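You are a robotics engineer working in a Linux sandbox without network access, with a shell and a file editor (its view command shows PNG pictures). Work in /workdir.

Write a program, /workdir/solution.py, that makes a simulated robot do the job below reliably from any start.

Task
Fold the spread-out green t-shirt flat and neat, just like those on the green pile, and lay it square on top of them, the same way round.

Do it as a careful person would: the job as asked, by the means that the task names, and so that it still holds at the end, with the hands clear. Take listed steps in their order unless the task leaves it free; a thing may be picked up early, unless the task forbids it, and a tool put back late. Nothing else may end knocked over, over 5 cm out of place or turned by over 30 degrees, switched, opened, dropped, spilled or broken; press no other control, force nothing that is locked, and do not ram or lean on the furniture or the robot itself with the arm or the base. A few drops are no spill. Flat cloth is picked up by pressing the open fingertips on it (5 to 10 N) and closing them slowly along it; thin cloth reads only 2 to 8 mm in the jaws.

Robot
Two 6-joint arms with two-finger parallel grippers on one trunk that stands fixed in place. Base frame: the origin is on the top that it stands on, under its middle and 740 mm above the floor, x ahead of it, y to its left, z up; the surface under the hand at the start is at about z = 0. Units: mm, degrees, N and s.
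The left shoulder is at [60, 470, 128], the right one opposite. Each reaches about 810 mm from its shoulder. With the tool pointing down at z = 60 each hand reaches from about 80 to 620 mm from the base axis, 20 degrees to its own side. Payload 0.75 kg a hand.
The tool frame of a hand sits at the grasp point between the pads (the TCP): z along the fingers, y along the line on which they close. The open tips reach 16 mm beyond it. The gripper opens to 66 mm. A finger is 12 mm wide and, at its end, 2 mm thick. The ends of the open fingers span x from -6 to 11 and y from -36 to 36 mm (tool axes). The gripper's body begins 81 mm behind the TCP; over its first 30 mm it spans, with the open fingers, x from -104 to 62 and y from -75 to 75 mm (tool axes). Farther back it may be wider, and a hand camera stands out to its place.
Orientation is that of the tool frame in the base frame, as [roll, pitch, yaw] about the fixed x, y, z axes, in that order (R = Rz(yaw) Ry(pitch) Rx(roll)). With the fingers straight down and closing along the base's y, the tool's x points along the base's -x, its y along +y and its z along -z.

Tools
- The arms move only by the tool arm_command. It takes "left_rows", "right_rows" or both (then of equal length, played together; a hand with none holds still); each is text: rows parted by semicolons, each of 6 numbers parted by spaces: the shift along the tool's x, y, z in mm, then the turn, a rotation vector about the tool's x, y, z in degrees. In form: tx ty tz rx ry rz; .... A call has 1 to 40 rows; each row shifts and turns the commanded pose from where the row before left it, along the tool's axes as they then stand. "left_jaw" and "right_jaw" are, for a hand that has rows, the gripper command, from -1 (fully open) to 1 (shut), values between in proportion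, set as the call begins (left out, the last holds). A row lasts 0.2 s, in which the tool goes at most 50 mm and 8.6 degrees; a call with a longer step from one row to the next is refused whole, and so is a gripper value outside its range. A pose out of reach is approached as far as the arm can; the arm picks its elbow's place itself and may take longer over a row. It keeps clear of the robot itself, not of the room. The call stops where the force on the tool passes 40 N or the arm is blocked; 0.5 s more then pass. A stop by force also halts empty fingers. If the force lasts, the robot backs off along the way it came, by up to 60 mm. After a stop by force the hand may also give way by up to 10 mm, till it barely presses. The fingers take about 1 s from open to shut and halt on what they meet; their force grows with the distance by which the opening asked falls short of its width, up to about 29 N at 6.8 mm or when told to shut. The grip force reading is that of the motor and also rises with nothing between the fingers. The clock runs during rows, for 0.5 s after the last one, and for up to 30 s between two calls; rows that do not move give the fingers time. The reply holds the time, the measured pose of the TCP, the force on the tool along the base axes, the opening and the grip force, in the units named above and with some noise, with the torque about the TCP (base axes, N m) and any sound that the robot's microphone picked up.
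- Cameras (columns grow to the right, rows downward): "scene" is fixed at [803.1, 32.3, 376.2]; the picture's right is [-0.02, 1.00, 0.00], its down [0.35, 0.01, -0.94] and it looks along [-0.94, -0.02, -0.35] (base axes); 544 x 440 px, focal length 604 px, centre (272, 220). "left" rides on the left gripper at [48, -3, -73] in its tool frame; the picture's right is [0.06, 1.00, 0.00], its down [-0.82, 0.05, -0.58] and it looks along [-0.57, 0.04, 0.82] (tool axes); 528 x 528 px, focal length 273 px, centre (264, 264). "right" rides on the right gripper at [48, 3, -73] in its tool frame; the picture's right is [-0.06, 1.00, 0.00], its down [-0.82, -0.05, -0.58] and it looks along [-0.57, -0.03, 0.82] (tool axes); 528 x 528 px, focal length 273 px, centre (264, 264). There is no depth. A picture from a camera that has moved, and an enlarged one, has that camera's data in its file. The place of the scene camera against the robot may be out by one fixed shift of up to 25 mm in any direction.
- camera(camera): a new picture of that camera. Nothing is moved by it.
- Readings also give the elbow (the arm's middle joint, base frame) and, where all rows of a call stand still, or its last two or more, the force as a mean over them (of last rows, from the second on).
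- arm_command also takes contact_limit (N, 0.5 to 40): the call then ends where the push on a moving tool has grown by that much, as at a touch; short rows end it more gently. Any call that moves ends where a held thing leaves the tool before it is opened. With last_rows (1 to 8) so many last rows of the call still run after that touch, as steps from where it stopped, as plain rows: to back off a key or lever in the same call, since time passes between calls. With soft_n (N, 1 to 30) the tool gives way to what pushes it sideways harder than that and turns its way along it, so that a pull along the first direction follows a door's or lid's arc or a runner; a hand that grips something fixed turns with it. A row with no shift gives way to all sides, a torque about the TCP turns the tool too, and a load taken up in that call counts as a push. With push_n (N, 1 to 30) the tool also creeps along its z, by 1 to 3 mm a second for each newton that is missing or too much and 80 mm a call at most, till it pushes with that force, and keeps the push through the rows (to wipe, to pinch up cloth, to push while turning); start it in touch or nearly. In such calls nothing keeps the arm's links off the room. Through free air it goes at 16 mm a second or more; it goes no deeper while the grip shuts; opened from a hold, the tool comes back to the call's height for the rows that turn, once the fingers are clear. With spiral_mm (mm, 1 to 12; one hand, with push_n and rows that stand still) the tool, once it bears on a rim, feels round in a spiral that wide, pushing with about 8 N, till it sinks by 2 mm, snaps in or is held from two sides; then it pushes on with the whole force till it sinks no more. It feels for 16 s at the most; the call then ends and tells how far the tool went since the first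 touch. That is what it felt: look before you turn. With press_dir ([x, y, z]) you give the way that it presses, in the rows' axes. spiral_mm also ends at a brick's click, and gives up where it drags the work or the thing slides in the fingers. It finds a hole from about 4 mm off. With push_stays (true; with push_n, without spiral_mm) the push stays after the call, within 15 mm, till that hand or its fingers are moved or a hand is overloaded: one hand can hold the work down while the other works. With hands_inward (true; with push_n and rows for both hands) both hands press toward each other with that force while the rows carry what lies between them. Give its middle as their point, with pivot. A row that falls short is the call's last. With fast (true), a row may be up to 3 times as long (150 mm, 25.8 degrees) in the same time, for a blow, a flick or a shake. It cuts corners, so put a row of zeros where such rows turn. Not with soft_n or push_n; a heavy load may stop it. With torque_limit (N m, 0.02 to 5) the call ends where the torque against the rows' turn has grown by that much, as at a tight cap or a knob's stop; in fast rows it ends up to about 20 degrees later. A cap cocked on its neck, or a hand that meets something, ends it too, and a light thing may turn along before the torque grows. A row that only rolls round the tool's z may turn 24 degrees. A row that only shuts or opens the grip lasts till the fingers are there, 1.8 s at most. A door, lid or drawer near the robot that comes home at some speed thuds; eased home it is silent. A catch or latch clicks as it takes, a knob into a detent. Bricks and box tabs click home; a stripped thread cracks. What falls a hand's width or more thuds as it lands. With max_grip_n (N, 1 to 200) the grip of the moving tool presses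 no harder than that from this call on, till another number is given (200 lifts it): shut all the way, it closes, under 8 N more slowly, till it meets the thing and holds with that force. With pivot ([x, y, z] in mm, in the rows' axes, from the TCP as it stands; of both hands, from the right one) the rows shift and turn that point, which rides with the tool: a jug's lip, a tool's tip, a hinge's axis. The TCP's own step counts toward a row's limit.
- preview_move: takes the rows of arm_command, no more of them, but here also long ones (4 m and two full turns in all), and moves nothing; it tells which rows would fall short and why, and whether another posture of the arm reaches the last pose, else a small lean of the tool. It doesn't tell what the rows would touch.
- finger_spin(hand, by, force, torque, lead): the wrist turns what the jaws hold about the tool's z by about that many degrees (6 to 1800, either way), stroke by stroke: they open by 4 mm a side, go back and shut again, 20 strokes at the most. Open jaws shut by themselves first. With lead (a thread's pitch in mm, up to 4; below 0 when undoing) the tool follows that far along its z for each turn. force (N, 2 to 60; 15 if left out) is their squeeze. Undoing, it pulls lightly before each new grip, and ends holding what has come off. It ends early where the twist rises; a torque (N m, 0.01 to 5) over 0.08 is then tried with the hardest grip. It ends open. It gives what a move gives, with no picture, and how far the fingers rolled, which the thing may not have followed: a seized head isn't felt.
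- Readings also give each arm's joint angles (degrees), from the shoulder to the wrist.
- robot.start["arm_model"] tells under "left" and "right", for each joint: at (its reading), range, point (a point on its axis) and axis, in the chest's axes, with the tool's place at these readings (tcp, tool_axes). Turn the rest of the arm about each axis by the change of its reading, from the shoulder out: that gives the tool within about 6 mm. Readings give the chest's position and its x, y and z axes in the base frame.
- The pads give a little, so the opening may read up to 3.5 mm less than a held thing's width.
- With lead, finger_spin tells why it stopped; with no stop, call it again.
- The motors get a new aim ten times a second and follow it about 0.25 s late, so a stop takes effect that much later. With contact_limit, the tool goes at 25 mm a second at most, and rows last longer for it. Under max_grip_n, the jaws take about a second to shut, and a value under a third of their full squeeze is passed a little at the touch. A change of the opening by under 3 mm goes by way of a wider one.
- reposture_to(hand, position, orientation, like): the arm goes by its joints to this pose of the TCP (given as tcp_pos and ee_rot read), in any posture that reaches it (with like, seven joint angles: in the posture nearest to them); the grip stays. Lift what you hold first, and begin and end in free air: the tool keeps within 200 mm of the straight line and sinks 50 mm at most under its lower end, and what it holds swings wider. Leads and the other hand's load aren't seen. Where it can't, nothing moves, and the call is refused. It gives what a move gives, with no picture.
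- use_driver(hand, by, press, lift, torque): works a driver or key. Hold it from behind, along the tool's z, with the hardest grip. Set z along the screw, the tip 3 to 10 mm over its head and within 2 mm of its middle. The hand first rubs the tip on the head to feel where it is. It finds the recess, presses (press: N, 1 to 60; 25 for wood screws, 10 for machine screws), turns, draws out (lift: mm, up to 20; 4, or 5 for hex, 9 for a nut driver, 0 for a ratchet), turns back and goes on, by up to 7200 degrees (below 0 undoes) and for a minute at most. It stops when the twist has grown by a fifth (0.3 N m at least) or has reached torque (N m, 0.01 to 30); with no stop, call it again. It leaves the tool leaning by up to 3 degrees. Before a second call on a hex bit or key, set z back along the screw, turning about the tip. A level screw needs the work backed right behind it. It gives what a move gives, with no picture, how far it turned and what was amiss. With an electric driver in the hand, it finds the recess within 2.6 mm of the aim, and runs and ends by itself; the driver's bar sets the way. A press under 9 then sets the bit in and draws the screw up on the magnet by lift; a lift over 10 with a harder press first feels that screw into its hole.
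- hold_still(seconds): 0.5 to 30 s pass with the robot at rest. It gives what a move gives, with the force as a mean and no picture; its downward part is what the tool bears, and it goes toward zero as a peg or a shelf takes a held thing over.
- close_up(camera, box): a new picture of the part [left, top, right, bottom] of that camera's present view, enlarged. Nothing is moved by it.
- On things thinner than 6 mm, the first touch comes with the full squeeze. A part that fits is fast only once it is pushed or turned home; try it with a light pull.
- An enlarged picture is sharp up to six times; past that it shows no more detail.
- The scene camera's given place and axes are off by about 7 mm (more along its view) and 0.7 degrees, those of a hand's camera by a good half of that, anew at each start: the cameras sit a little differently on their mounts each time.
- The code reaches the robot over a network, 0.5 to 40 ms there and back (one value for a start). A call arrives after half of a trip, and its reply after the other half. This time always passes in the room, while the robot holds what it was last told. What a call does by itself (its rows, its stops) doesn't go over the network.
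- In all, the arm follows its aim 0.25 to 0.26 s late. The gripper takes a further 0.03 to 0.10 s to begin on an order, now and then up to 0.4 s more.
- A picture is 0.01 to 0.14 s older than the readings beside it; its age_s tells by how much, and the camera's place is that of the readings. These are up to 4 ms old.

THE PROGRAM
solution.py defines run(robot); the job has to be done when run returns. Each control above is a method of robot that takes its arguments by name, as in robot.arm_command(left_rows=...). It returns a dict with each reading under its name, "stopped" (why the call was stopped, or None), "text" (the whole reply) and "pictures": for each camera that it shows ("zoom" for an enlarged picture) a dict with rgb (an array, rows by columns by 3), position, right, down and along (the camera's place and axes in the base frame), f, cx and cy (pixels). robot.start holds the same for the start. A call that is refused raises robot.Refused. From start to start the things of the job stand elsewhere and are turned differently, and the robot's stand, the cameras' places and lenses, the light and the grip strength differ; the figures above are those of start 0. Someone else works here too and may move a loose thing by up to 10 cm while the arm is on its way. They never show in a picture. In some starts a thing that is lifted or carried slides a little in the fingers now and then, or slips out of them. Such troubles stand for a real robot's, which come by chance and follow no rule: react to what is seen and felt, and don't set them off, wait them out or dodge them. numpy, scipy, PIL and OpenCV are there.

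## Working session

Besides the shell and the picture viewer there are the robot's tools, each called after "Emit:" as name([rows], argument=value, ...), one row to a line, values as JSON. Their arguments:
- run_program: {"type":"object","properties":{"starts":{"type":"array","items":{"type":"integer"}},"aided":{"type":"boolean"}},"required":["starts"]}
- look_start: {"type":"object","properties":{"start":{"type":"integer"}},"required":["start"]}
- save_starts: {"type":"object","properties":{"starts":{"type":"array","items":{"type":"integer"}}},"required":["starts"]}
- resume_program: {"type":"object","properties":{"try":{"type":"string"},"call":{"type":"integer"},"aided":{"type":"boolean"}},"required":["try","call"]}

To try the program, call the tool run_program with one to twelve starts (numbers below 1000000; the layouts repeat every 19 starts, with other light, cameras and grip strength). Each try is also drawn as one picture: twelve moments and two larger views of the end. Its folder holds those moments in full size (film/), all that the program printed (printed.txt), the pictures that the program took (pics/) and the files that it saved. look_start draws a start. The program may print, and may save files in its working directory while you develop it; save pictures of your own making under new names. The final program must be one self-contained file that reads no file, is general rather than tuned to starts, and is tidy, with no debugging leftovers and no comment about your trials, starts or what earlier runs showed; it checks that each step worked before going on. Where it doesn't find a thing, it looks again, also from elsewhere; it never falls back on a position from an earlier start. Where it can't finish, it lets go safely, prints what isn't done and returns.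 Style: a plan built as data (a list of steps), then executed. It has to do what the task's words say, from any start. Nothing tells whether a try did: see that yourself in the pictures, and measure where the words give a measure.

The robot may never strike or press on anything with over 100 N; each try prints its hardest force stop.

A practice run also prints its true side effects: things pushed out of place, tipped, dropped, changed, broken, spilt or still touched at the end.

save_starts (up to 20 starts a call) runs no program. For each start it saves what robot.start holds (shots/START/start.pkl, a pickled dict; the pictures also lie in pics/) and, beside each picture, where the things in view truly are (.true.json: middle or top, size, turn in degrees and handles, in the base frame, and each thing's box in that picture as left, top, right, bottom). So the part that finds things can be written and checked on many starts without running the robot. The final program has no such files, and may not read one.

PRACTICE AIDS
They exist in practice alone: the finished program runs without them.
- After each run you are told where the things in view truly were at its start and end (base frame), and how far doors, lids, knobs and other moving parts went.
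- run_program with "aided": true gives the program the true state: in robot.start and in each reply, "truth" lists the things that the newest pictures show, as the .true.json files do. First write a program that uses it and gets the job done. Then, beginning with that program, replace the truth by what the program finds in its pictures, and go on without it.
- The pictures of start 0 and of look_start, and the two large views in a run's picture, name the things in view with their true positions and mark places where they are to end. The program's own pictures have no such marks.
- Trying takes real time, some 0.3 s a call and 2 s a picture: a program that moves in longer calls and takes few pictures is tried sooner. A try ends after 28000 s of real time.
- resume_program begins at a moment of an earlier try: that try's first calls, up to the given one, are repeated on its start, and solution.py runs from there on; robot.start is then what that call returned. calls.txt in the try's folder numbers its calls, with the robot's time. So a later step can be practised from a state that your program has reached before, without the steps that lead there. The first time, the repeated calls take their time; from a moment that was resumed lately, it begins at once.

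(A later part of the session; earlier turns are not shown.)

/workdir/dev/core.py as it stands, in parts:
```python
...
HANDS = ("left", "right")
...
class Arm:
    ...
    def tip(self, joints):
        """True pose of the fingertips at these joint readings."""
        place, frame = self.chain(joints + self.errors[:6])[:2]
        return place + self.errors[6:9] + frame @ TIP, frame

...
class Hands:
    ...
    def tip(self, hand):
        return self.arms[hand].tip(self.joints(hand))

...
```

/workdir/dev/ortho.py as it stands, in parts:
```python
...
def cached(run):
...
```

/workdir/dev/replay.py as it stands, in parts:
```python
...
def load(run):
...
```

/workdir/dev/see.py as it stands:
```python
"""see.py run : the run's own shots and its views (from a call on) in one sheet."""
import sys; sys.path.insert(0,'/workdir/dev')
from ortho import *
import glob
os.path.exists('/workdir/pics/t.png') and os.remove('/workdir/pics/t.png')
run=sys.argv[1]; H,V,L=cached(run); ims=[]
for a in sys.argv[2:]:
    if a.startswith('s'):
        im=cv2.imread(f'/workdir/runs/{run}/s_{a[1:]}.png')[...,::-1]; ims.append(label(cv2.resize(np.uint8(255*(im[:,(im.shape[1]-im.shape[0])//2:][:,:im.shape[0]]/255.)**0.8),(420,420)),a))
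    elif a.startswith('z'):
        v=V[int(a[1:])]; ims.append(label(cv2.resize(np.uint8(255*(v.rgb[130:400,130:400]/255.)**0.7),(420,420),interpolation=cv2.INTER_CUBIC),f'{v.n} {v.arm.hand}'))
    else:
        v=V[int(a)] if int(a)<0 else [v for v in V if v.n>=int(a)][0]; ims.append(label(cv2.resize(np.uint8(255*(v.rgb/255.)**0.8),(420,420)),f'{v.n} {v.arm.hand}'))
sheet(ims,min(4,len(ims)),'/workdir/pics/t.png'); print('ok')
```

View /workdir/pics/t2.png

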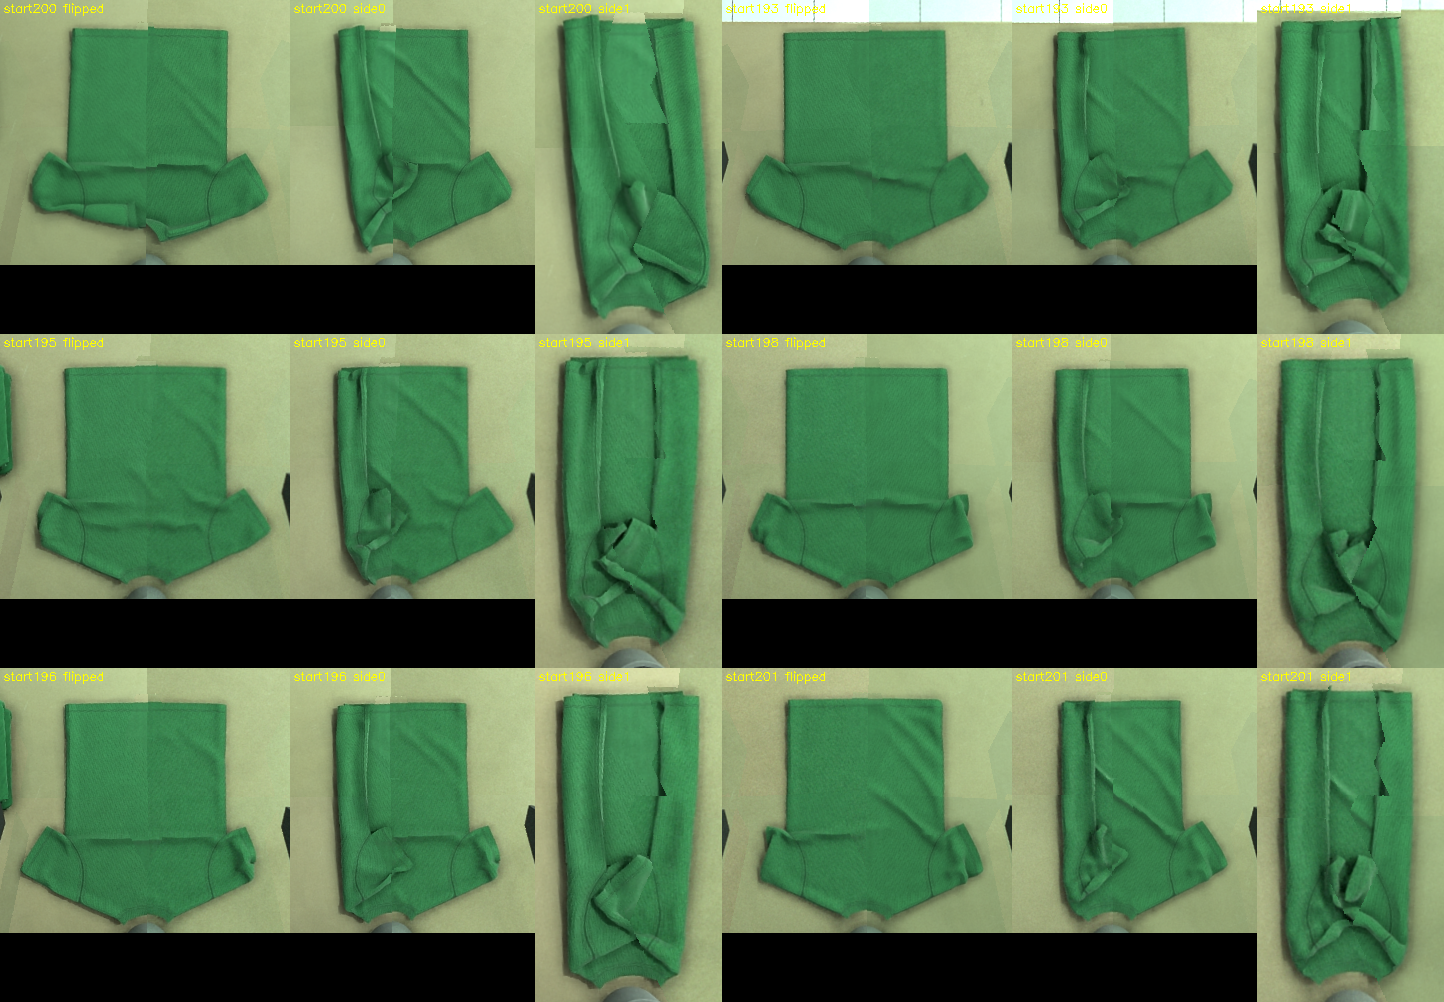

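```bash
cd /workdir; cat dev/replay.py dev/path.py; python3 - <<'E'
import sys; sys.path.insert(0,'/workdir/dev')
from ortho import *
np.set_printoptions(linewidth=200, suppress=True, precision=1)
for run in ('034_start200','034_start199'):
    H,V,L=cached(run)
    for i,(name,kw,rep,am) in enumerate(L['log'][24:42],25):
        if name!='arm_command': continue
        H.reading=rep
        print(i,*[f"{H.tip(h)[0]} aim {H.arms[h].tip(am[h])[0]} w {rep[h+'_width']} F {np.array(rep[h+'_contact_force'])}" for h in HANDS],[k for k in rep.get('pictures',{})], rep.get('sound'))
    print()
E
grep -h "face down" runs/03[0-4]_*/notes.txt | sed 's/.*miss//' | tr '\n' ' '
```

```text
"""Loads a logged run and gives Hands/Views from it."""
import pickle,numpy as np,cv2
G={}
exec(open('/workdir/dev/core.py').read(),G)
globals().update({k:v for k,v in G.items() if not k.startswith('__')})
np.set_printoptions(linewidth=200, suppress=True, precision=1)
def load(run):
    L=pickle.load(open(f'/workdir/runs/{run}/log.pkl','rb'))
    class R: start=L['start']
    r=R(); H=Hands(r); views=[]
    for i,(name,kw,rep,aim) in enumerate(L['log']):
        if name=='camera':
            if kw['camera']=='scene': continue
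            r.camera=lambda camera,rep=rep: rep
            v=View(H,kw['camera']); v.n=i+1; views.append(v)
        elif 'left_joint angles' in rep: H.reading=rep
    return H,views,L
"""path.py run first last : the aimed and reached tips of calls."""
import sys; sys.path.insert(0,'/workdir/dev')
from ortho import *
H,V,L=cached(sys.argv[1]); a,b=int(sys.argv[2]),int(sys.argv[3]); aim=None
for i,(name,kw,rep,am) in enumerate(L['log']):
    if name!='arm_command': continue
    if a<=i+1<=b:
        H.reading=rep; print(i+1,{k:round(v,2) for k,v in kw.items() if 'rows' not in k})
        for h in HANDS:
            if h+'_rows' not in kw: continue
            p,R=H.arms[h].chain(am[h])[:2]; rows=[np.array([float(v) for v in x.split()]) for x in kw[h+'_rows'].split(';')]; P=[]
            for r in rows[::-1]:
                P.append(H.arms[h].tip(H.arms[h].solve((p,R),am[h]))[0]); R=R@turn(r[3:]).T; p=p-R@r[:3]
            print('  ',h[0],' '.join(str(tuple(int(v) for v in q.round())).replace(' ','') for q in P[::-1][::max(1,len(P)//9)]),'->',H.tip(h)[0].round())
25 [438.5 217.9  72. ] aim [440.  216.8  73. ] w 66.0 F [ 0.  -0.7  3.4] [ 451.  -170.4   70.7] aim [ 453.9 -166.6   73. ] w 66.0 F [-8.3 -6.5  0. ] [] None
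28 [432.5 216.5  29.2] aim [433.6 215.1  29. ] w 40.0 F [0.8 0.4 3.9] [ 453.2 -168.    30.6] aim [ 452.1 -166.2   29. ] w 40.0 F [1.4 1.2 2.7] [] None
29 [434.3 215.   11.3] aim [434.7 213.8  11.8] w 40.0 F [ 0.  -0.1  2.6] [ 451.9 -165.2   11.9] aim [ 451.  -164.5   10.4] w 40.0 F [1.7 0.6 3.6] [] None
30 [435.4 214.1   2.2] aim [434.7 213.8  11.8] w 40.4 F [-0.5  0.9 13.5] [ 451.7 -165.3   11.4] aim [ 451.  -164.5   10.4] w 40.0 F [1.  0.9 2.6] [] None
31 [430.9 208.8   2.5] aim [434.7 213.8  11.8] w 2.2 F [-3.5  1.   7.4] [ 451.2 -165.4   11. ] aim [ 451.  -164.5   10.4] w 40.0 F [0.8 0.  3. ] [] None
32 [430.9 208.8   2.4] aim [434.7 213.8   2.5] w 2.2 F [-3.8  1.2  8.3] [ 452.5 -165.1   -0.1] aim [ 451.  -164.5   10.4] w 40.4 F [ 3.8  2.2 15.2] [] None
33 [431.  208.7   2.4] aim [434.7 213.8   2.5] w 2.2 F [-4.1  1.7  9.6] [ 447.2 -158.2    0.3] aim [ 451.  -164.5   10.4] w 2.2 F [-6.9 -3.3  6.8] [] None
34 [422.5 212.6  32.5] aim [427.7 209.3  50. ] w 2.0 F [ 1.  -1.1 -5.5] [ 437.5 -164.1   29.6] aim [ 441.1 -161.7   50. ] w 2.0 F [ 0.3  0.3 -5.4] [] None
35 [554.7 187.8 402.3] aim [558.7 193.6 412.4] w 2.2 F [-5.3  4.9 -3.8] [ 557.2 -189.3  399.8] aim [ 558.7 -193.6  412.4] w 2.0 F [-8.4 -5.9 -5.7] [] None
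36 [147.6 193.4  29. ] aim [146.3 193.6  30. ] w 2.0 F [-0.4 -1.5  2.6] [ 147.8 -192.3   31.1] aim [ 146.3 -193.6   30. ] w 2.0 F [0.2 1.3 2.8] [] None
37 [141.9 188.5   8.7] aim [141.3 182.6  12. ] w 2.0 F [0.  4.  2.2] [ 141.4 -189.1   10.5] aim [ 141.3 -182.6   12. ] w 2.0 F [-0.3 -5.2  1.2] [] None
38 [142.1 187.7   8.3] aim [141.3 182.6  12. ] w 30.0 F [1.2 5.1 2.2] [ 141.7 -188.1   10. ] aim [ 141.3 -182.6   12. ] w 30.0 F [ 0.2 -6.   1.5] [] None
39 [135.4 186.7  81.5] aim [133.3 182.6  92. ] w 30.0 F [ 1.2 -1.3 -5.2] [ 133.8 -188.1   81.9] aim [ 133.3 -182.6   92. ] w 30.0 F [ 1.2  0.  -5. ] [] None
40 [401.1 164.7 341.8] aim [400. 165. 350.] w 66.0 F [-3.8  5.9 -5.8] [ 133.5 -187.8   83.5] aim [ 133.3 -182.6   92. ] w 30.0 F [ 0.5  0.7 -5.2] [] None
41 [401.4 164.4 342.3] aim [400. 165. 350.] w 66.0 F [-3.7  5.4 -5. ] [ 399.3 -164.5  341. ] aim [ 400. -165.  350.] w 66.0 F [-5.3 -8.2 -7.3] [] None

25 [488.3  82.5  69.4] aim [486.8  80.3  73. ] w 65.9 F [-12.2  11.5  -1.1] [ 449.8 -298.4   72.5] aim [ 452.7 -299.6   73. ] w 65.9 F [-0.7  1.3  2.4] [] None
28 [486.9  79.6  32.2] aim [486.6  80.3  29. ] w 40.0 F [ 2.3 -2.   3.8] [ 450.9 -298.6   28.6] aim [ 452.9 -299.7   29. ] w 40.0 F [0.5 0.7 3.1] [] None
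29 [485.7  82.5  10.8] aim [486.4  81.3   8.8] w 40.0 F [ 3.6 -2.7  2.6] [ 453.3 -299.1   11.6] aim [ 454.9 -300.7   12.4] w 40.0 F [0.4 0.9 4. ] [] None
30 [486.4  82.4   2.6] aim [486.4  81.3   8.8] w 40.5 F [ 7.8 -5.9 14.8] [ 452.8 -299.5   10.5] aim [ 454.9 -300.7   12.4] w 40.0 F [-0.7 -0.5  1.6] [] None
31 [480.3  76.2   2.9] aim [486.4  81.3   8.8] w 2.4 F [-1.7  0.2 12.7] [ 452.7 -299.6   10.3] aim [ 454.9 -300.7   12.4] w 40.0 F [-1.3 -0.9  2.6] [] None
32 [480.3  76.2   2.8] aim [486.4  81.3   2.9] w 2.4 F [-3.5 -0.2 11.6] [ 454.6 -298.8    6.2] aim [ 454.9 -300.7   12.4] w 40.5 F [ 0.2  0.7 12.9] [] None
33 [480.4  76.2   2.8] aim [486.4  81.3   2.9] w 2.4 F [-1.1  0.6 12.4] [ 452.2 -295.2    6.5] aim [ 454.9 -300.7   12.4] w 2.4 F [0.2 1.8 9.1] [] None
34 [473.8  85.   20.8] aim [477.7  79.9  50. ] w 2.4 F [ 6.2 -5.  -3.4] [ 439.2 -293.2   35.6] aim [ 444.3 -292.8   50. ] w 2.4 F [ 0.6 -0.1 -4.7] [] None
35 [549.4 179.1 389.6] aim [550.6 180.1 405.8] w 2.2 F [-7.4  6.9 -5.3] [ 549.  -206.2  398.1] aim [ 550.6 -210.1  405.8] w 2.4 F [-5.6 -4.8 -3.3] [] None
36 [145.5 178.7  26.7] aim [144.8 180.1  30. ] w 2.2 F [ 1.2 -2.1  1.5] [ 143.5 -210.2   30.9] aim [ 144.8 -210.1   30. ] w 2.2 F [0.6 1.4 2.7] [] None
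37 [140.8 175.3   6.7] aim [139.9 169.1  12. ] w 2.2 F [1.1 5.8 2.6] [ 139.8 -205.4   10.4] aim [ 139.9 -199.1   12. ] w 2.2 F [ 0.  -5.4  2. ] [] None
38 [140.7 174.4   6.3] aim [139.9 169.1  12. ] w 30.2 F [-0.4  5.2  1.3] [ 143.6 -204.8   11.9] aim [ 139.9 -199.1   12. ] w 29.2 F [ 2.7 -5.6  9.1] [] None
39 [133.9 174.1  79.5] aim [131.9 169.1  92. ] w 30.2 F [-0.3  0.8 -5.3] [ 131.7 -203.5   85.4] aim [ 131.8 -199.1   92. ] w 30.2 F [-0.5  0.3 -4.1] [] None
40 [398.6 167.7 340.2] aim [400. 165. 350.] w 65.9 F [-6.6  7.1 -7.5] [ 131.5 -202.9   86.6] aim [ 131.8 -199.1   92. ] w 30.2 F [-0.4  2.  -3.7] [] None
41 [398.9 167.7 340.6] aim [400. 165. 350.] w 65.9 F [-4.2  6.  -5. ] [ 399.  -164.   345.9] aim [ 400. -165.  350.] w 65.9 F [-4.3 -5.7 -6. ] [] None

 [7.1 10.7 14.2]   [2.2 10.6 14.7]   [3.7 9.1 12.1]   [7. 13.6 17.4]   [3.6 11.7 15.7]   [5. 8.8 13.7]   [2.9 6.4 18.3]   [4.2 6.3 10.1]   [4.2 8.3 12. ]   [4.3 16.9 19.7]   [8.2 16.2 22.1]   [2.6 14.6 17. ]   [4.2 11. 16.4]   [3.5 7.5 13.4]   [10.6 20.7 25.6]   [5.1 9.1 14.2]   [5.7 7.7 9. ]   [5. 13. 15.7]   [4.5 8.2 32.7]   [3.5 8.6 12. ]   [6.1 7.9 10.1]   [8.5 12.2 18.8]   [5.2 15.3 18. ]   [4. 11.4 15.8]   [6.3 8.1 10.5]   [3.9 8.7 11.8]   [2.6 11.2 13.7]   [3.6 7.8 12.2]   [4. 11. 13.6]   [4.4 7. 14.6]   [3.4 7.3 20. ]   [12.8 26.8 28.8]   [5.9 9. 13.6]   [11.1 15.5 31.4]   [7.4 17.8 20.8]   [2.9 12.2 15.3]  
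```

```bash
cd /workdir; for s in 191 192 193 194 196 198 199 202; do echo == $s; grep -h "LOOK side1\|LOOK bundle\|LOOK turned\|slid" runs/034_start$s/notes.txt | tail -4 | sed 's/t=.*TRUE//; s/, / /g; s/own.*corners/c/' | cut -c1-200; grep -h "down t" runs/034_start$s/notes.txt | sed -n 3p | cut -c1-200; done
```

```text
== 191
[88] LOOK side1  top 34 mid [275 8 7] neck [85 -1 2] c [[500 -81 10] [493 105 13] [95 95 17] [92 -77 15]] 
[88] slid [-0.3 4.2] -1.4 edges [[93 99 95 96 96 97 94 90] [86 94 95 96 97 97 95 93]] 
[108] LOOK bundle  top 42 mid [392 15 14] neck [494 6 7] c [[492 -80 2] [479 118 10] [299 112 11] [300 -87 20]] 
[131] LOOK turned  top 39 mid [264 -45 13] neck [260 -146 7] c [[370 -135 12] [355 41 21] [168 44 13] [175 -151 4]] 
[100] down t=173.2 | l [456.2 92.2 20.1] aim [461.7 90.9 29. ] Fz 3.2 w 5.7 | r [466.9 -62.2 17.7] aim [473.1 -66.7 29. ] Fz 3.1 w 4.8 
== 192
[88] LOOK side1  top 28 mid [262 3 7] neck [67 -3 2] c [[488 -85 13] [488 101 10] [76 95 12] [74 -86 15]] 
[88] slid [0.8 -0.7] -1.0 edges [[93 95 93 96 98 100 100 95] [88 96 97 99 98 98 95 91]] 
[108] LOOK bundle  top 39 mid [382 13 13] neck [488 8 9] c [[485 -86 4] [478 112 5] [290 107 18] [289 -92 17]] 
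[135] LOOK turned  top 45 mid [250 -46 13] neck [245 -148 7] c [[361 -143 4] [339 44 16] [152 47 14] [159 -158 4]] 
[100] down t=173.2 | l [473.2 84.9 21.3] aim [481.4 82.1 29. ] Fz 2.4 w 2.4 | r [470.9 -74.1 18.7] aim [481.5 -76.5 29. ] Fz 4.1 w 2.9 
== 193
[88] LOOK side1  top 40 mid [276 6 8] neck [83 -7 2] c [[504 -75 15] [498 105 13] [83 65 3] [95 -83 13]] 
[88] slid [1. -2.2] -0.5 edges [[82 97 94 97 98 98 97 92] [86 86 86 88 88 86 85 81]] 
[108] LOOK bundle  top 53 mid [401 16 14] neck [498 11 21] c [[506 -70 37] [486 110 12] [308 108 17] [306 -80 9]] 
[131] LOOK turned  top 41 mid [264 -49 13] neck [251 -150 15] c [[358 -139 13] [347 32 8] [176 46 19] [172 -149 30]] 
[100] down t=174.0 | l [457.7 97.7 19. ] aim [466.7 94.4 29. ] Fz 2.4 w 3.8 | r [483.6 -62. 19.3] aim [490. -62.6 29. ] Fz 3.8 w 4.2 
== 194
[88] LOOK side1  top 35 mid [266 3 7] neck [70 1 2] c [[493 -96 12] [492 104 12] [75 90 7] [75 -76 17]] 
[88] slid [1.4 -2.2] -0.6 edges [[90 94 93 96 98 103 101 100] [86 95 96 98 100 101 103 100]] 
[108] LOOK bundle  top 46 mid [391 10 14] neck [491 14 3] c [[501 -65 21] [477 116 9] [300 107 9] [297 -91 13]] 
[135] LOOK turned  top 41 mid [252 -44 12] neck [236 -151 2] c [[366 -130 6] [345 44 7] [161 52 17] [153 -146 13]] 
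[100] down t=176.4 | l [478.8 83.2 19.1] aim [484.6 82.2 29. ] Fz 1.4 w 3.1 | r [477.2 -74.4 17.6] aim [483.6 -75.5 29. ] Fz 2.4 w 5.2 
== 196
[87] LOOK side1  top 29 mid [263 5 7] neck [67 -1 2] c [[488 -100 2] [484 106 12] [76 92 17] [73 -78 16]] 
[87] slid [0.8 -3.4] -0.8 edges [[87 89 90 93 98 100 101 99] [81 85 90 94 98 102 103 102]] 
[107] LOOK bundle  top 51 mid [393 11 14] neck [496 -13 7] c [[492 -95 2] [483 113 5] [302 105 15] [304 -95 10]] 
[130] LOOK turned  top 38 mid [253 -46 12] neck [235 -152 8] c [[359 -136 6] [341 47 21] [158 43 16] [148 -148 2]] 
[99] down t=162.5 | l [474.5 87. 25.4] aim [483.7 80.3 29. ] Fz 1.1 w 2.0 | r [466.8 -83.7 17.8] aim [475.5 -84.4 29. ] Fz 2.3 w 2.9 
== 198
[88] LOOK side1  top 36 mid [259 4 8] neck [61 -1 2] c [[487 -90 2] [483 110 3] [59 68 9] [62 -70 12]] 
[88] slid [-0.1 -3.4] -0.9 edges [[81 94 96 99 102 104 104 104] [77 87 92 93 94 95 95 91]] 
[108] LOOK bundle  top 59 mid [385 9 14] neck [466 -10 37] c [[474 -87 14] [467 118 2] [285 111 19] [286 -90 14]] 
[135] LOOK turned  top 38 mid [253 -50 13] neck [242 -163 5] c [[367 -125 2] [343 52 18] [158 46 12] [189 -174 25]] 
[100] down t=171.2 | l [462.1 84.8 18. ] aim [467.3 82.2 29. ] Fz 1.7 w 1.8 | r [462.3 -72.6 17.9] aim [474.2 -75.6 29. ] Fz 2.4 w 4.2 
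== 199
[88] LOOK side1  top 33 mid [270 -17 8] neck [77 -18 2] c [[492 -107 7] [494 83 2] [84 67 15] [85 -97 11]] 
[88] slid [4.3 5.5] -2.5 edges [[86 88 86 89 94 96 97 98] [84 93 93 95 95 96 94 84]] 
[108] LOOK bundle  top 57 mid [403 -13 14] neck [498 -27 19] c [[511 -100 27] [481 88 2] [301 84 21] [306 -114 10]] 
[131] LOOK turned  top 39 mid [253 -57 13] neck [238 -159 2] c [[340 34 14] [163 41 17] [155 -156 20] [334 -161 22]] 
[100] down t=166.3 | l [485.3 70.8 17.7] aim [493.4 66.9 29. ] Fz 2.6 w 2.4 | r [481.3 -94.6 19.3] aim [483.8 -91.6 29. ] Fz 3.8 w 4.1 
== 202
[88] LOOK side1  top 29 mid [265 0 8] neck [74 -1 2] c [[492 -84 4] [491 96 13] [86 82 14] [80 -85 16]] 
[88] slid [1.5 -1.3] -1.2 edges [[91 97 94 95 97 98 98 96] [89 95 97 97 97 94 91 84]] 
[108] LOOK bundle  top 40 mid [401 2 15] neck [503 -1 2] c [[511 -83 18] [491 85 15] [300 99 12] [308 -98 11]] 
[131] LOOK turned  top 39 mid [251 -60 14] neck [238 -162 2] c [[341 34 12] [164 40 18] [151 -156 23] [327 -159 15]] 
[100] down t=170.0 | l [477.8 86.2 18.6] aim [488.1 85.8 29. ] Fz 2.3 w 2.7 | r [484. -76.3 19.4] aim [489.4 -75.8 29. ] Fz 4.5 w 3.9 
```

```bash
cd /workdir; for s in 191 192 193 194 198 199 202; do echo == $s $(python3 -c "
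import json;t=json.load(open('shots/$((s%19))/pics/000_scene.true.json'))['things'];print([(x['centre'][:2],x['yaw']) for x in t[1:]])"); grep -h "ONPILE\|\] pile " runs/034_start$s/notes.txt | cut -c1-170; done; python3 dev/see.py 034_start191 sh2 sh3 slaid; cp pics/t.png pics/a.png; python3 dev/see.py 034_start202 sh2 sh3 slaid; python3 -c "
import cv2,numpy as np; cv2.imwrite('pics/t.png',np.vstack([cv2.imread('pics/a.png'),cv2.imread('pics/t.png')]))"
```

```text
== 191 [([374.0, 459.0], 90.0), ([368.0, 465.0], 91.0), ([365.0, 461.0], 89.0)]
[24] pile [370.8 457.7] 0.0 214 182 57.0 
[137] pile [371.1 458.8] 1.2 214 180 58.0 
[148] pile [367.9 190.3] 1.8 218 183 57.0 
[182] pile [377.7 200.6] 1.3 207 201 94.0 
[182] LOOK laid ONPILE top 103 pile [373 191] 1 neck [-82. 19.] corners [[107 -87] [108 84] [-92 95] [-81 -100]] hem [[-83 -43] [-86 45]] 
[197] pile [378.2 462.3] -1.1 204 200 92.0 
[197] LOOK end ONPILE top 102 pile [372 451] -4 neck [-82. 18.] corners [[108 87] [-94 93] [-81 -100] [106 -89]] hem [[-83 -43] [-87 43]] 
== 192 [([324.0, 359.0], 90.0), ([318.0, 365.0], 91.0), ([315.0, 361.0], 89.0)]
[24] pile [332.9 356.6] 0.9 218 181 56.0 
[141] pile [331.5 357.7] 1.8 220 181 56.0 
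[152] pile [332.6 193.7] 3.1 224 183 55.0 
[186] pile [340.8 196.8] 0.0 220 226 88.0 
[186] LOOK laid ONPILE top 103 pile [326 193] 1 neck [-78. 21.] corners [[113 -73] [114 103] [-91 111] [-94 -89]] hem [[-95 -36] [-87 61]] 
[201] pile [337.6 356.4] -8.0 221 226 83.0 
[201] LOOK end ONPILE top 103 pile [322 355] -3 neck [-78. 23.] corners [[115 103] [-91 110] [-93 -89] [112 -75]] hem [[-94 -35] [-86 62]] 
== 193 [([324.0, 509.0], 90.0), ([318.0, 515.0], 91.0), ([315.0, 511.0], 89.0)]
[24] pile [326.5 506.5] 0.0 216 180 57.0 
[137] pile [326.8 508.1] 0.9 218 181 56.0 
[148] pile [322.6 191.9] 1.6 223 183 55.0 
[182] pile [334. 198.2] 0.0 228 206 85.0 
[182] LOOK laid ONPILE top 101 pile [321 192] 0 neck [-85. 16.] corners [[119 -83] [113 87] [-79 108] [-71 -87]] hem [[-62 -19] [-79 48]] 
[197] pile [330.2 509.5] 0.0 218 207 84.0 
[197] LOOK end ONPILE top 101 pile [318 502] -3 neck [-85. 17.] corners [[114 87] [-79 108] [-72 -86] [119 -84]] hem [[-63 -18] [-80 48]] 
== 194 [([374.0, 509.0], 90.0), ([368.0, 515.0], 91.0), ([365.0, 511.0], 89.0)]
[24] pile [383.1 507.3] 0.9 220 183 56.0 
[141] pile [381.8 508.3] 0.9 220 183 56.0 
[152] pile [386.9 193.7] 3.3 227 185 54.0 
[186] pile [395.3 201.4] 7.5 220 200 90.0 
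[186] LOOK laid ONPILE top 103 pile [378 195] 2 neck [-86. 13.] corners [[119 -79] [118 88] [-73 110] [-60 -108]] hem [[-61 -38] [-74 33]] 
[201] pile [386.5 505.8] 0.0 216 196 89.0 
[201] LOOK end ONPILE top 103 pile [368 502] -3 neck [-87. 12.] corners [[116 89] [-76 109] [-55 -105] [118 -81]] hem [[-62 -39] [-76 31]] 
== 198 [([374.0, 409.0], 90.0), ([368.0, 415.0], 91.0), ([365.0, 411.0], 89.0)]
[24] pile [385.8 405.2] 0.0 218 182 57.0 
[141] pile [385.8 403.8] 0.0 220 182 56.0 
[152] pile [382. 196.] 0.0 219 183 56.0 
[186] pile [393.3 196.1] 4.9 216 198 88.0 
[186] LOOK laid ONPILE top 101 pile [374 200] 0 neck [-93. 6.] corners [[119 -83] [111 91] [-80 92] [-61 -110]] hem [[-64 -56] [-69 39]] 
[201] pile [399.8 402.3] -1.6 213 193 89.0 
[201] LOOK end ONPILE top 101 pile [380 408] -5 neck [-93. 6.] corners [[120 -83] [110 93] [-81 90] [-61 -100]] hem [[-63 -56] [-70 38]] 
== 199 [([374.0, 309.0], 90.0), ([368.0, 315.0], 91.0), ([365.0, 311.0], 89.0)]
[24] pile [378.6 312.6] 1.7 222 182 57.0 
[137] pile [378.7 311.9] 1.2 220 181 57.0 
[148] pile [378.2 194.2] 2.2 223 183 56.0 
[181] pile [385.8 192.8] 7.6 223 209 84.0 
[181] LOOK laid ONPILE top 99 pile [383 193] 1 neck [-99. -10.] corners [[103 -87] [102 94] [-105 86] [-81 -109]] hem [[-69 -60] [-69 27]] 
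[196] pile [387.2 307. ] 0.0 220 198 90.0 
[196] LOOK end ONPILE top 99 pile [385 309] -4 neck [-102. -9.] corners [[103 95] [-104 85] [-80 -106] [105 -87]] hem [[-68 -59] [-68 27]] 
== 202 [([374.0, 409.0], 90.0), ([368.0, 415.0], 91.0), ([365.0, 411.0], 89.0)]
[24] pile [377.3 411.8] 1.8 222 182 56.0 
[137] pile [377.2 412.4] 1.8 222 182 56.0 
[148] pile [374.2 191.1] 1.8 222 184 57.0 
[182] pile [382.8 193.1] 0.7 213 200 94.0 
[182] LOOK laid ONPILE top 97 pile [381 189] 1 neck [-101. 5.] corners [[104 -83] [107 89] [-93 99] [-89 -92]] hem [[-86 -27] [-71 48]] 
[197] pile [387.2 404.9] -2.3 216 199 90.0 
[197] LOOK end ONPILE top 96 pile [384 400] -4 neck [-102. 4.] corners [[106 90] [-94 97] [-88 -93] [104 -84]] hem [[-85 -28] [-71 47]] 
ok
ok
```

View /workdir/pics/t.png

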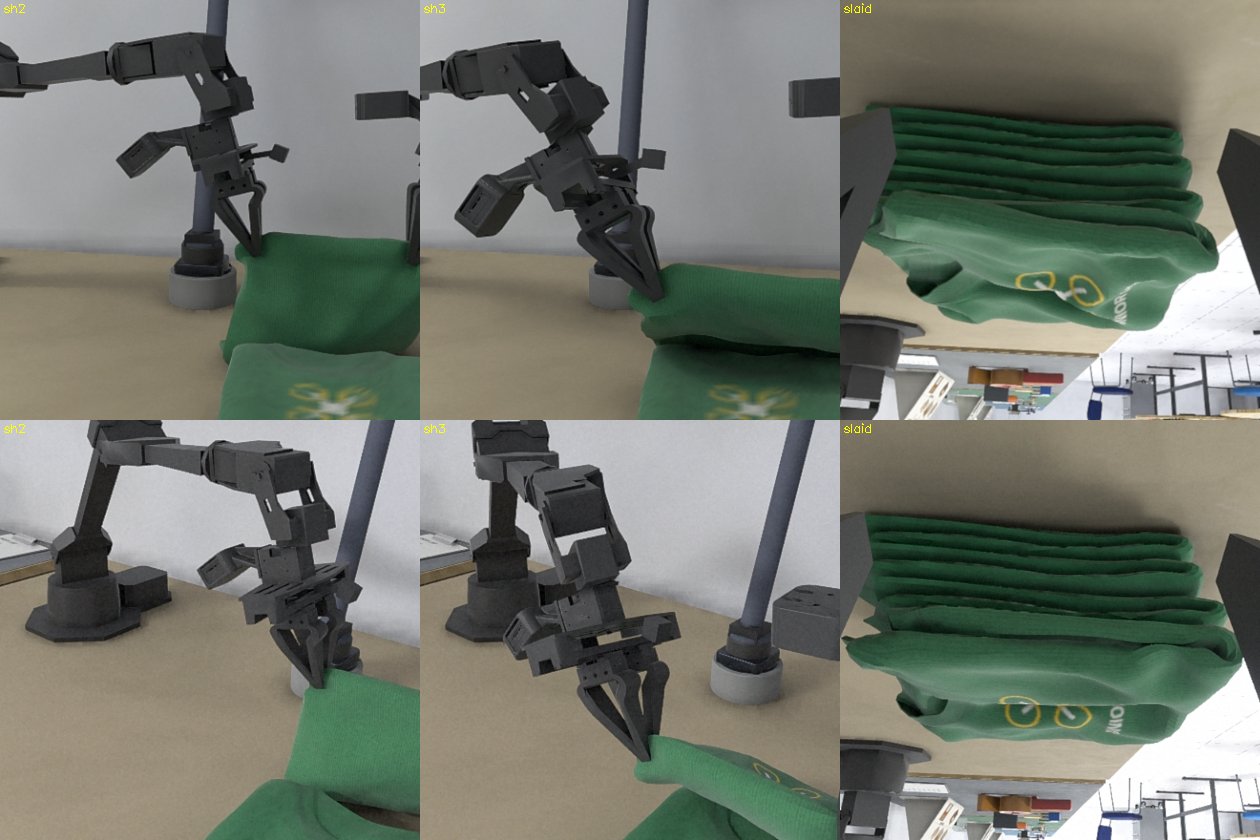

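```bash
cd /workdir; python3 - <<'E'
import sys; sys.path.insert(0,'/workdir/dev')
from ortho import *
H,V,L=cached('034_start200')
print(L['log'][89][2]['text'][:1200]); print({h:a.round(1) for h,a in L['log'][89][3].items()}, H.arms['left'].limits)
E
python3 dev/path.py 034_start200 89 90; python3 dev/clear.py runs/034_start200; for s in 199 197 193; do python3 dev/clear.py runs/034_start$s; done
```

```text
t: 150.2
left_tcp_pos: [60.5, 34.7, 97.7]
left_ee_rot: [172.0, 32.1, 87.1]
left_contact_force: [0.0, -1.6, 3.7]
left_wrist_torque: [0.25, 0.05, 0.13]
left_width: 66.0
left_finger_force: 0.0
left_joint angles: [93.8, 3.1, 0.0, 119.0, -18.9, 27.3, 17.7]
left_elbow: [54.9, 395.0, 423.9]
left hand out of reach, approached as far as the arm can: row 16 (row 16: the arm would meet the robot's body; short by 11.0 mm and 5.0 degrees)
right_tcp_pos: [110.4, -123.4, 75.0]
right_ee_rot: [178.8, 26.6, -91.3]
right_contact_force: [1.3, 6.7, -0.3]
right_wrist_torque: [-0.22, 0.03, 0.08]
right_width: 66.0
right_finger_force: 0.1
right_joint angles: [78.5, -7.1, 0.0, 133.8, 12.2, 27.8, -20.0]
right_elbow: [64.0, -447.8, 433.0]
left joints allow a turn about the tool's z of: [140.0, 0.0]
chest position: [-0.1, 0.0, 128.2]
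chest axes: [[1.0, 0.0, 0.0], [0.0, 1.0, 0.0], [0.0, 0.0, 1.0]]
{'left': array([ 94.7,   2.7, 120.3, -17.3,  25. ,  21.9]), 'right': array([ 78.5,  -7.9, 132.2,  12. ,  29.3, -19.6])} [[-175.  175.]
 [-104.   70.]
 [   2.  178.]
 [-175.  175.]
 [-105.  126.]
 [-175.  175.]]
89 {'right_jaw': -1.0}
   r (225,-151,330) (219,-139,309) (211,-128,289) (203,-119,269) (193,-111,248) (184,-104,229) (173,-99,210) (163,-95,192) (153,-92,175) (143,-91,158) (134,-90,143) (126,-91,128) (119,-92,114) (113,-95,101) (108,-99,88) (104,-103,76) -> [ 104. -109.   63.]
90 {'left_jaw': -1.0}
   l (226,148,333) (220,132,315) (213,117,297) (205,103,279) (196,90,260) (186,79,242) (175,70,223) (164,61,205) (152,54,187) (139,49,169) (127,45,152) (114,42,136) (102,40,120) (89,40,104) (77,40,90) (65,42,76) -> [77. 41. 78.]
40: pole 66 arms 98; 48: pole 63 arms 73; 57: pole 63 arms 97; 58: pole 61 arms 75; 62: pole 84 arms 45; 69: pole 43 arms 83; 72: pole 41 arms 104; 73: pole 39 arms 127; 74: pole 39 arms 130; 75: pole 39 arms 130; 76: pole 39 arms 126; 77: pole 39 arms 126; 78: pole 35 arms 96; 79: pole 27 arms 84; 80: pole 38 arms 167; 81: pole 35 arms 151; 82: pole 44 arms 54; 90: pole 2 arms 63
40: pole 69 arms 110; 48: pole 44 arms 84; 51: pole 51 arms 104; 52: pole 50 arms 124; 53: pole 50 arms 127; 54: pole 50 arms 127; 55: pole 50 arms 124; 56: pole 50 arms 124; 57: pole 38 arms 103; 58: pole 35 arms 87; 59: pole 43 arms 182; 60: pole 44 arms 177; 61: pole 44 arms 112; 62: pole 51 arms 54; 69: pole 59 arms 75; 72: pole 63 arms 110; 73: pole 64 arms 127; 74: pole 65 arms 129; 75: pole 65 arms 129; 76: pole 65 arms 125; 77: pole 65 arms 125; 78: pole 58 arms 91; 79: pole 50 arms 73; 80: pole 59 arms 149; 81: pole 56 arms 149; 82: pole 65 arms 42; 89: pole 40 arms 100; 90: pole 32 arms 56; 93: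 pole 42 arms 61; 94: pole 43 arms 62; 95: pole 43 arms 62; 96: pole 43 arms 62; 97: pole 43 arms 63; 98: pole 43 arms 63; 99: pole 50 arms 60; 103: pole 264 arms 15; 110: pole 233 arms 45; 113: pole 232 arms 45; 114: pole 230 arms 44; 115: pole 230 arms 44; 116: pole 230 arms 50; 117: pole 230 arms 50; 118: pole 242 arms 44; 119: pole 234 arms 44; 120: pole 49 arms 52; 121: pole 50 arms 64; 122: pole 51 arms 64; 123: pole 51 arms 46; 124: pole 65 arms 49; 156: pole 73 arms 36; 159: pole 73 arms 39; 160: pole 73 arms 36; 161: pole 73 arms 36; 162: pole 70 arms 30; 163: pole 70 arms 33; 164: pole 70 arms 35; 165: pole 56 arms 39; 166: pole 60 arms 45
48: pole 43 arms 95; 51: pole 51 arms 119; 52: pole 50 arms 135; 53: pole 50 arms 137; 54: pole 50 arms 137; 55: pole 50 arms 134; 56: pole 50 arms 134; 57: pole 42 arms 104; 58: pole 37 arms 90; 59: pole 45 arms 169; 60: pole 42 arms 169; 61: pole 42 arms 107; 62: pole 51 arms 55; 69: pole 45 arms 101; 72: pole 54 arms 124; 73: pole 53 arms 140; 74: pole 53 arms 142; 75: pole 53 arms 142; 76: pole 53 arms 137; 77: pole 53 arms 137; 78: pole 46 arms 119; 79: pole 43 arms 89; 80: pole 45 arms 163; 81: pole 43 arms 162; 82: pole 49 arms 52; 89: pole 39 arms 107; 90: pole 29 arms 65; 93: pole 33 arms 68; 94: pole 37 arms 71; 95: pole 38 arms 74; 96: pole 38 arms 74; 97: pole 38 arms 76; 98: pole 38 arms 76
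48: pole 51 arms 88; 51: pole 57 arms 111; 52: pole 57 arms 130; 53: pole 57 arms 132; 54: pole 57 arms 132; 55: pole 57 arms 129; 56: pole 57 arms 129; 57: pole 46 arms 101; 58: pole 41 arms 84; 59: pole 55 arms 165; 60: pole 55 arms 161; 61: pole 55 arms 96; 62: pole 63 arms 51; 69: pole 57 arms 66; 72: pole 69 arms 92; 73: pole 69 arms 110; 74: pole 69 arms 112; 75: pole 69 arms 112; 76: pole 69 arms 108; 77: pole 69 arms 108; 78: pole 51 arms 77; 79: pole 47 arms 72; 80: pole 68 arms 156; 81: pole 65 arms 152; 82: pole 68 arms 52; 89: pole 40 arms 97; 90: pole 35 arms 53; 93: pole 38 arms 61; 94: pole 41 arms 65; 95: pole 42 arms 68; 96: pole 42 arms 68; 97: pole 42 arms 69; 98: pole 42 arms 69; 99: pole 47 arms 60; 103: pole 268 arms 7; 110: pole 235 arms 46; 113: pole 234 arms 46; 114: pole 234 arms 46; 115: pole 234 arms 46; 118: pole 246 arms 46; 119: pole 240 arms 42; 120: pole 57 arms 49; 121: pole 58 arms 51; 122: pole 59 arms 51; 123: pole 60 arms 36; 124: pole 73 arms 36; 157: pole 76 arms 44; 160: pole 76 arms 45; 161: pole 74 arms 47; 162: pole 74 arms 49; 163: pole 69 arms 46; 164: pole 69 arms 47; 165: pole 69 arms 49; 166: pole 48 arms 47; 167: pole 40 arms 44
```

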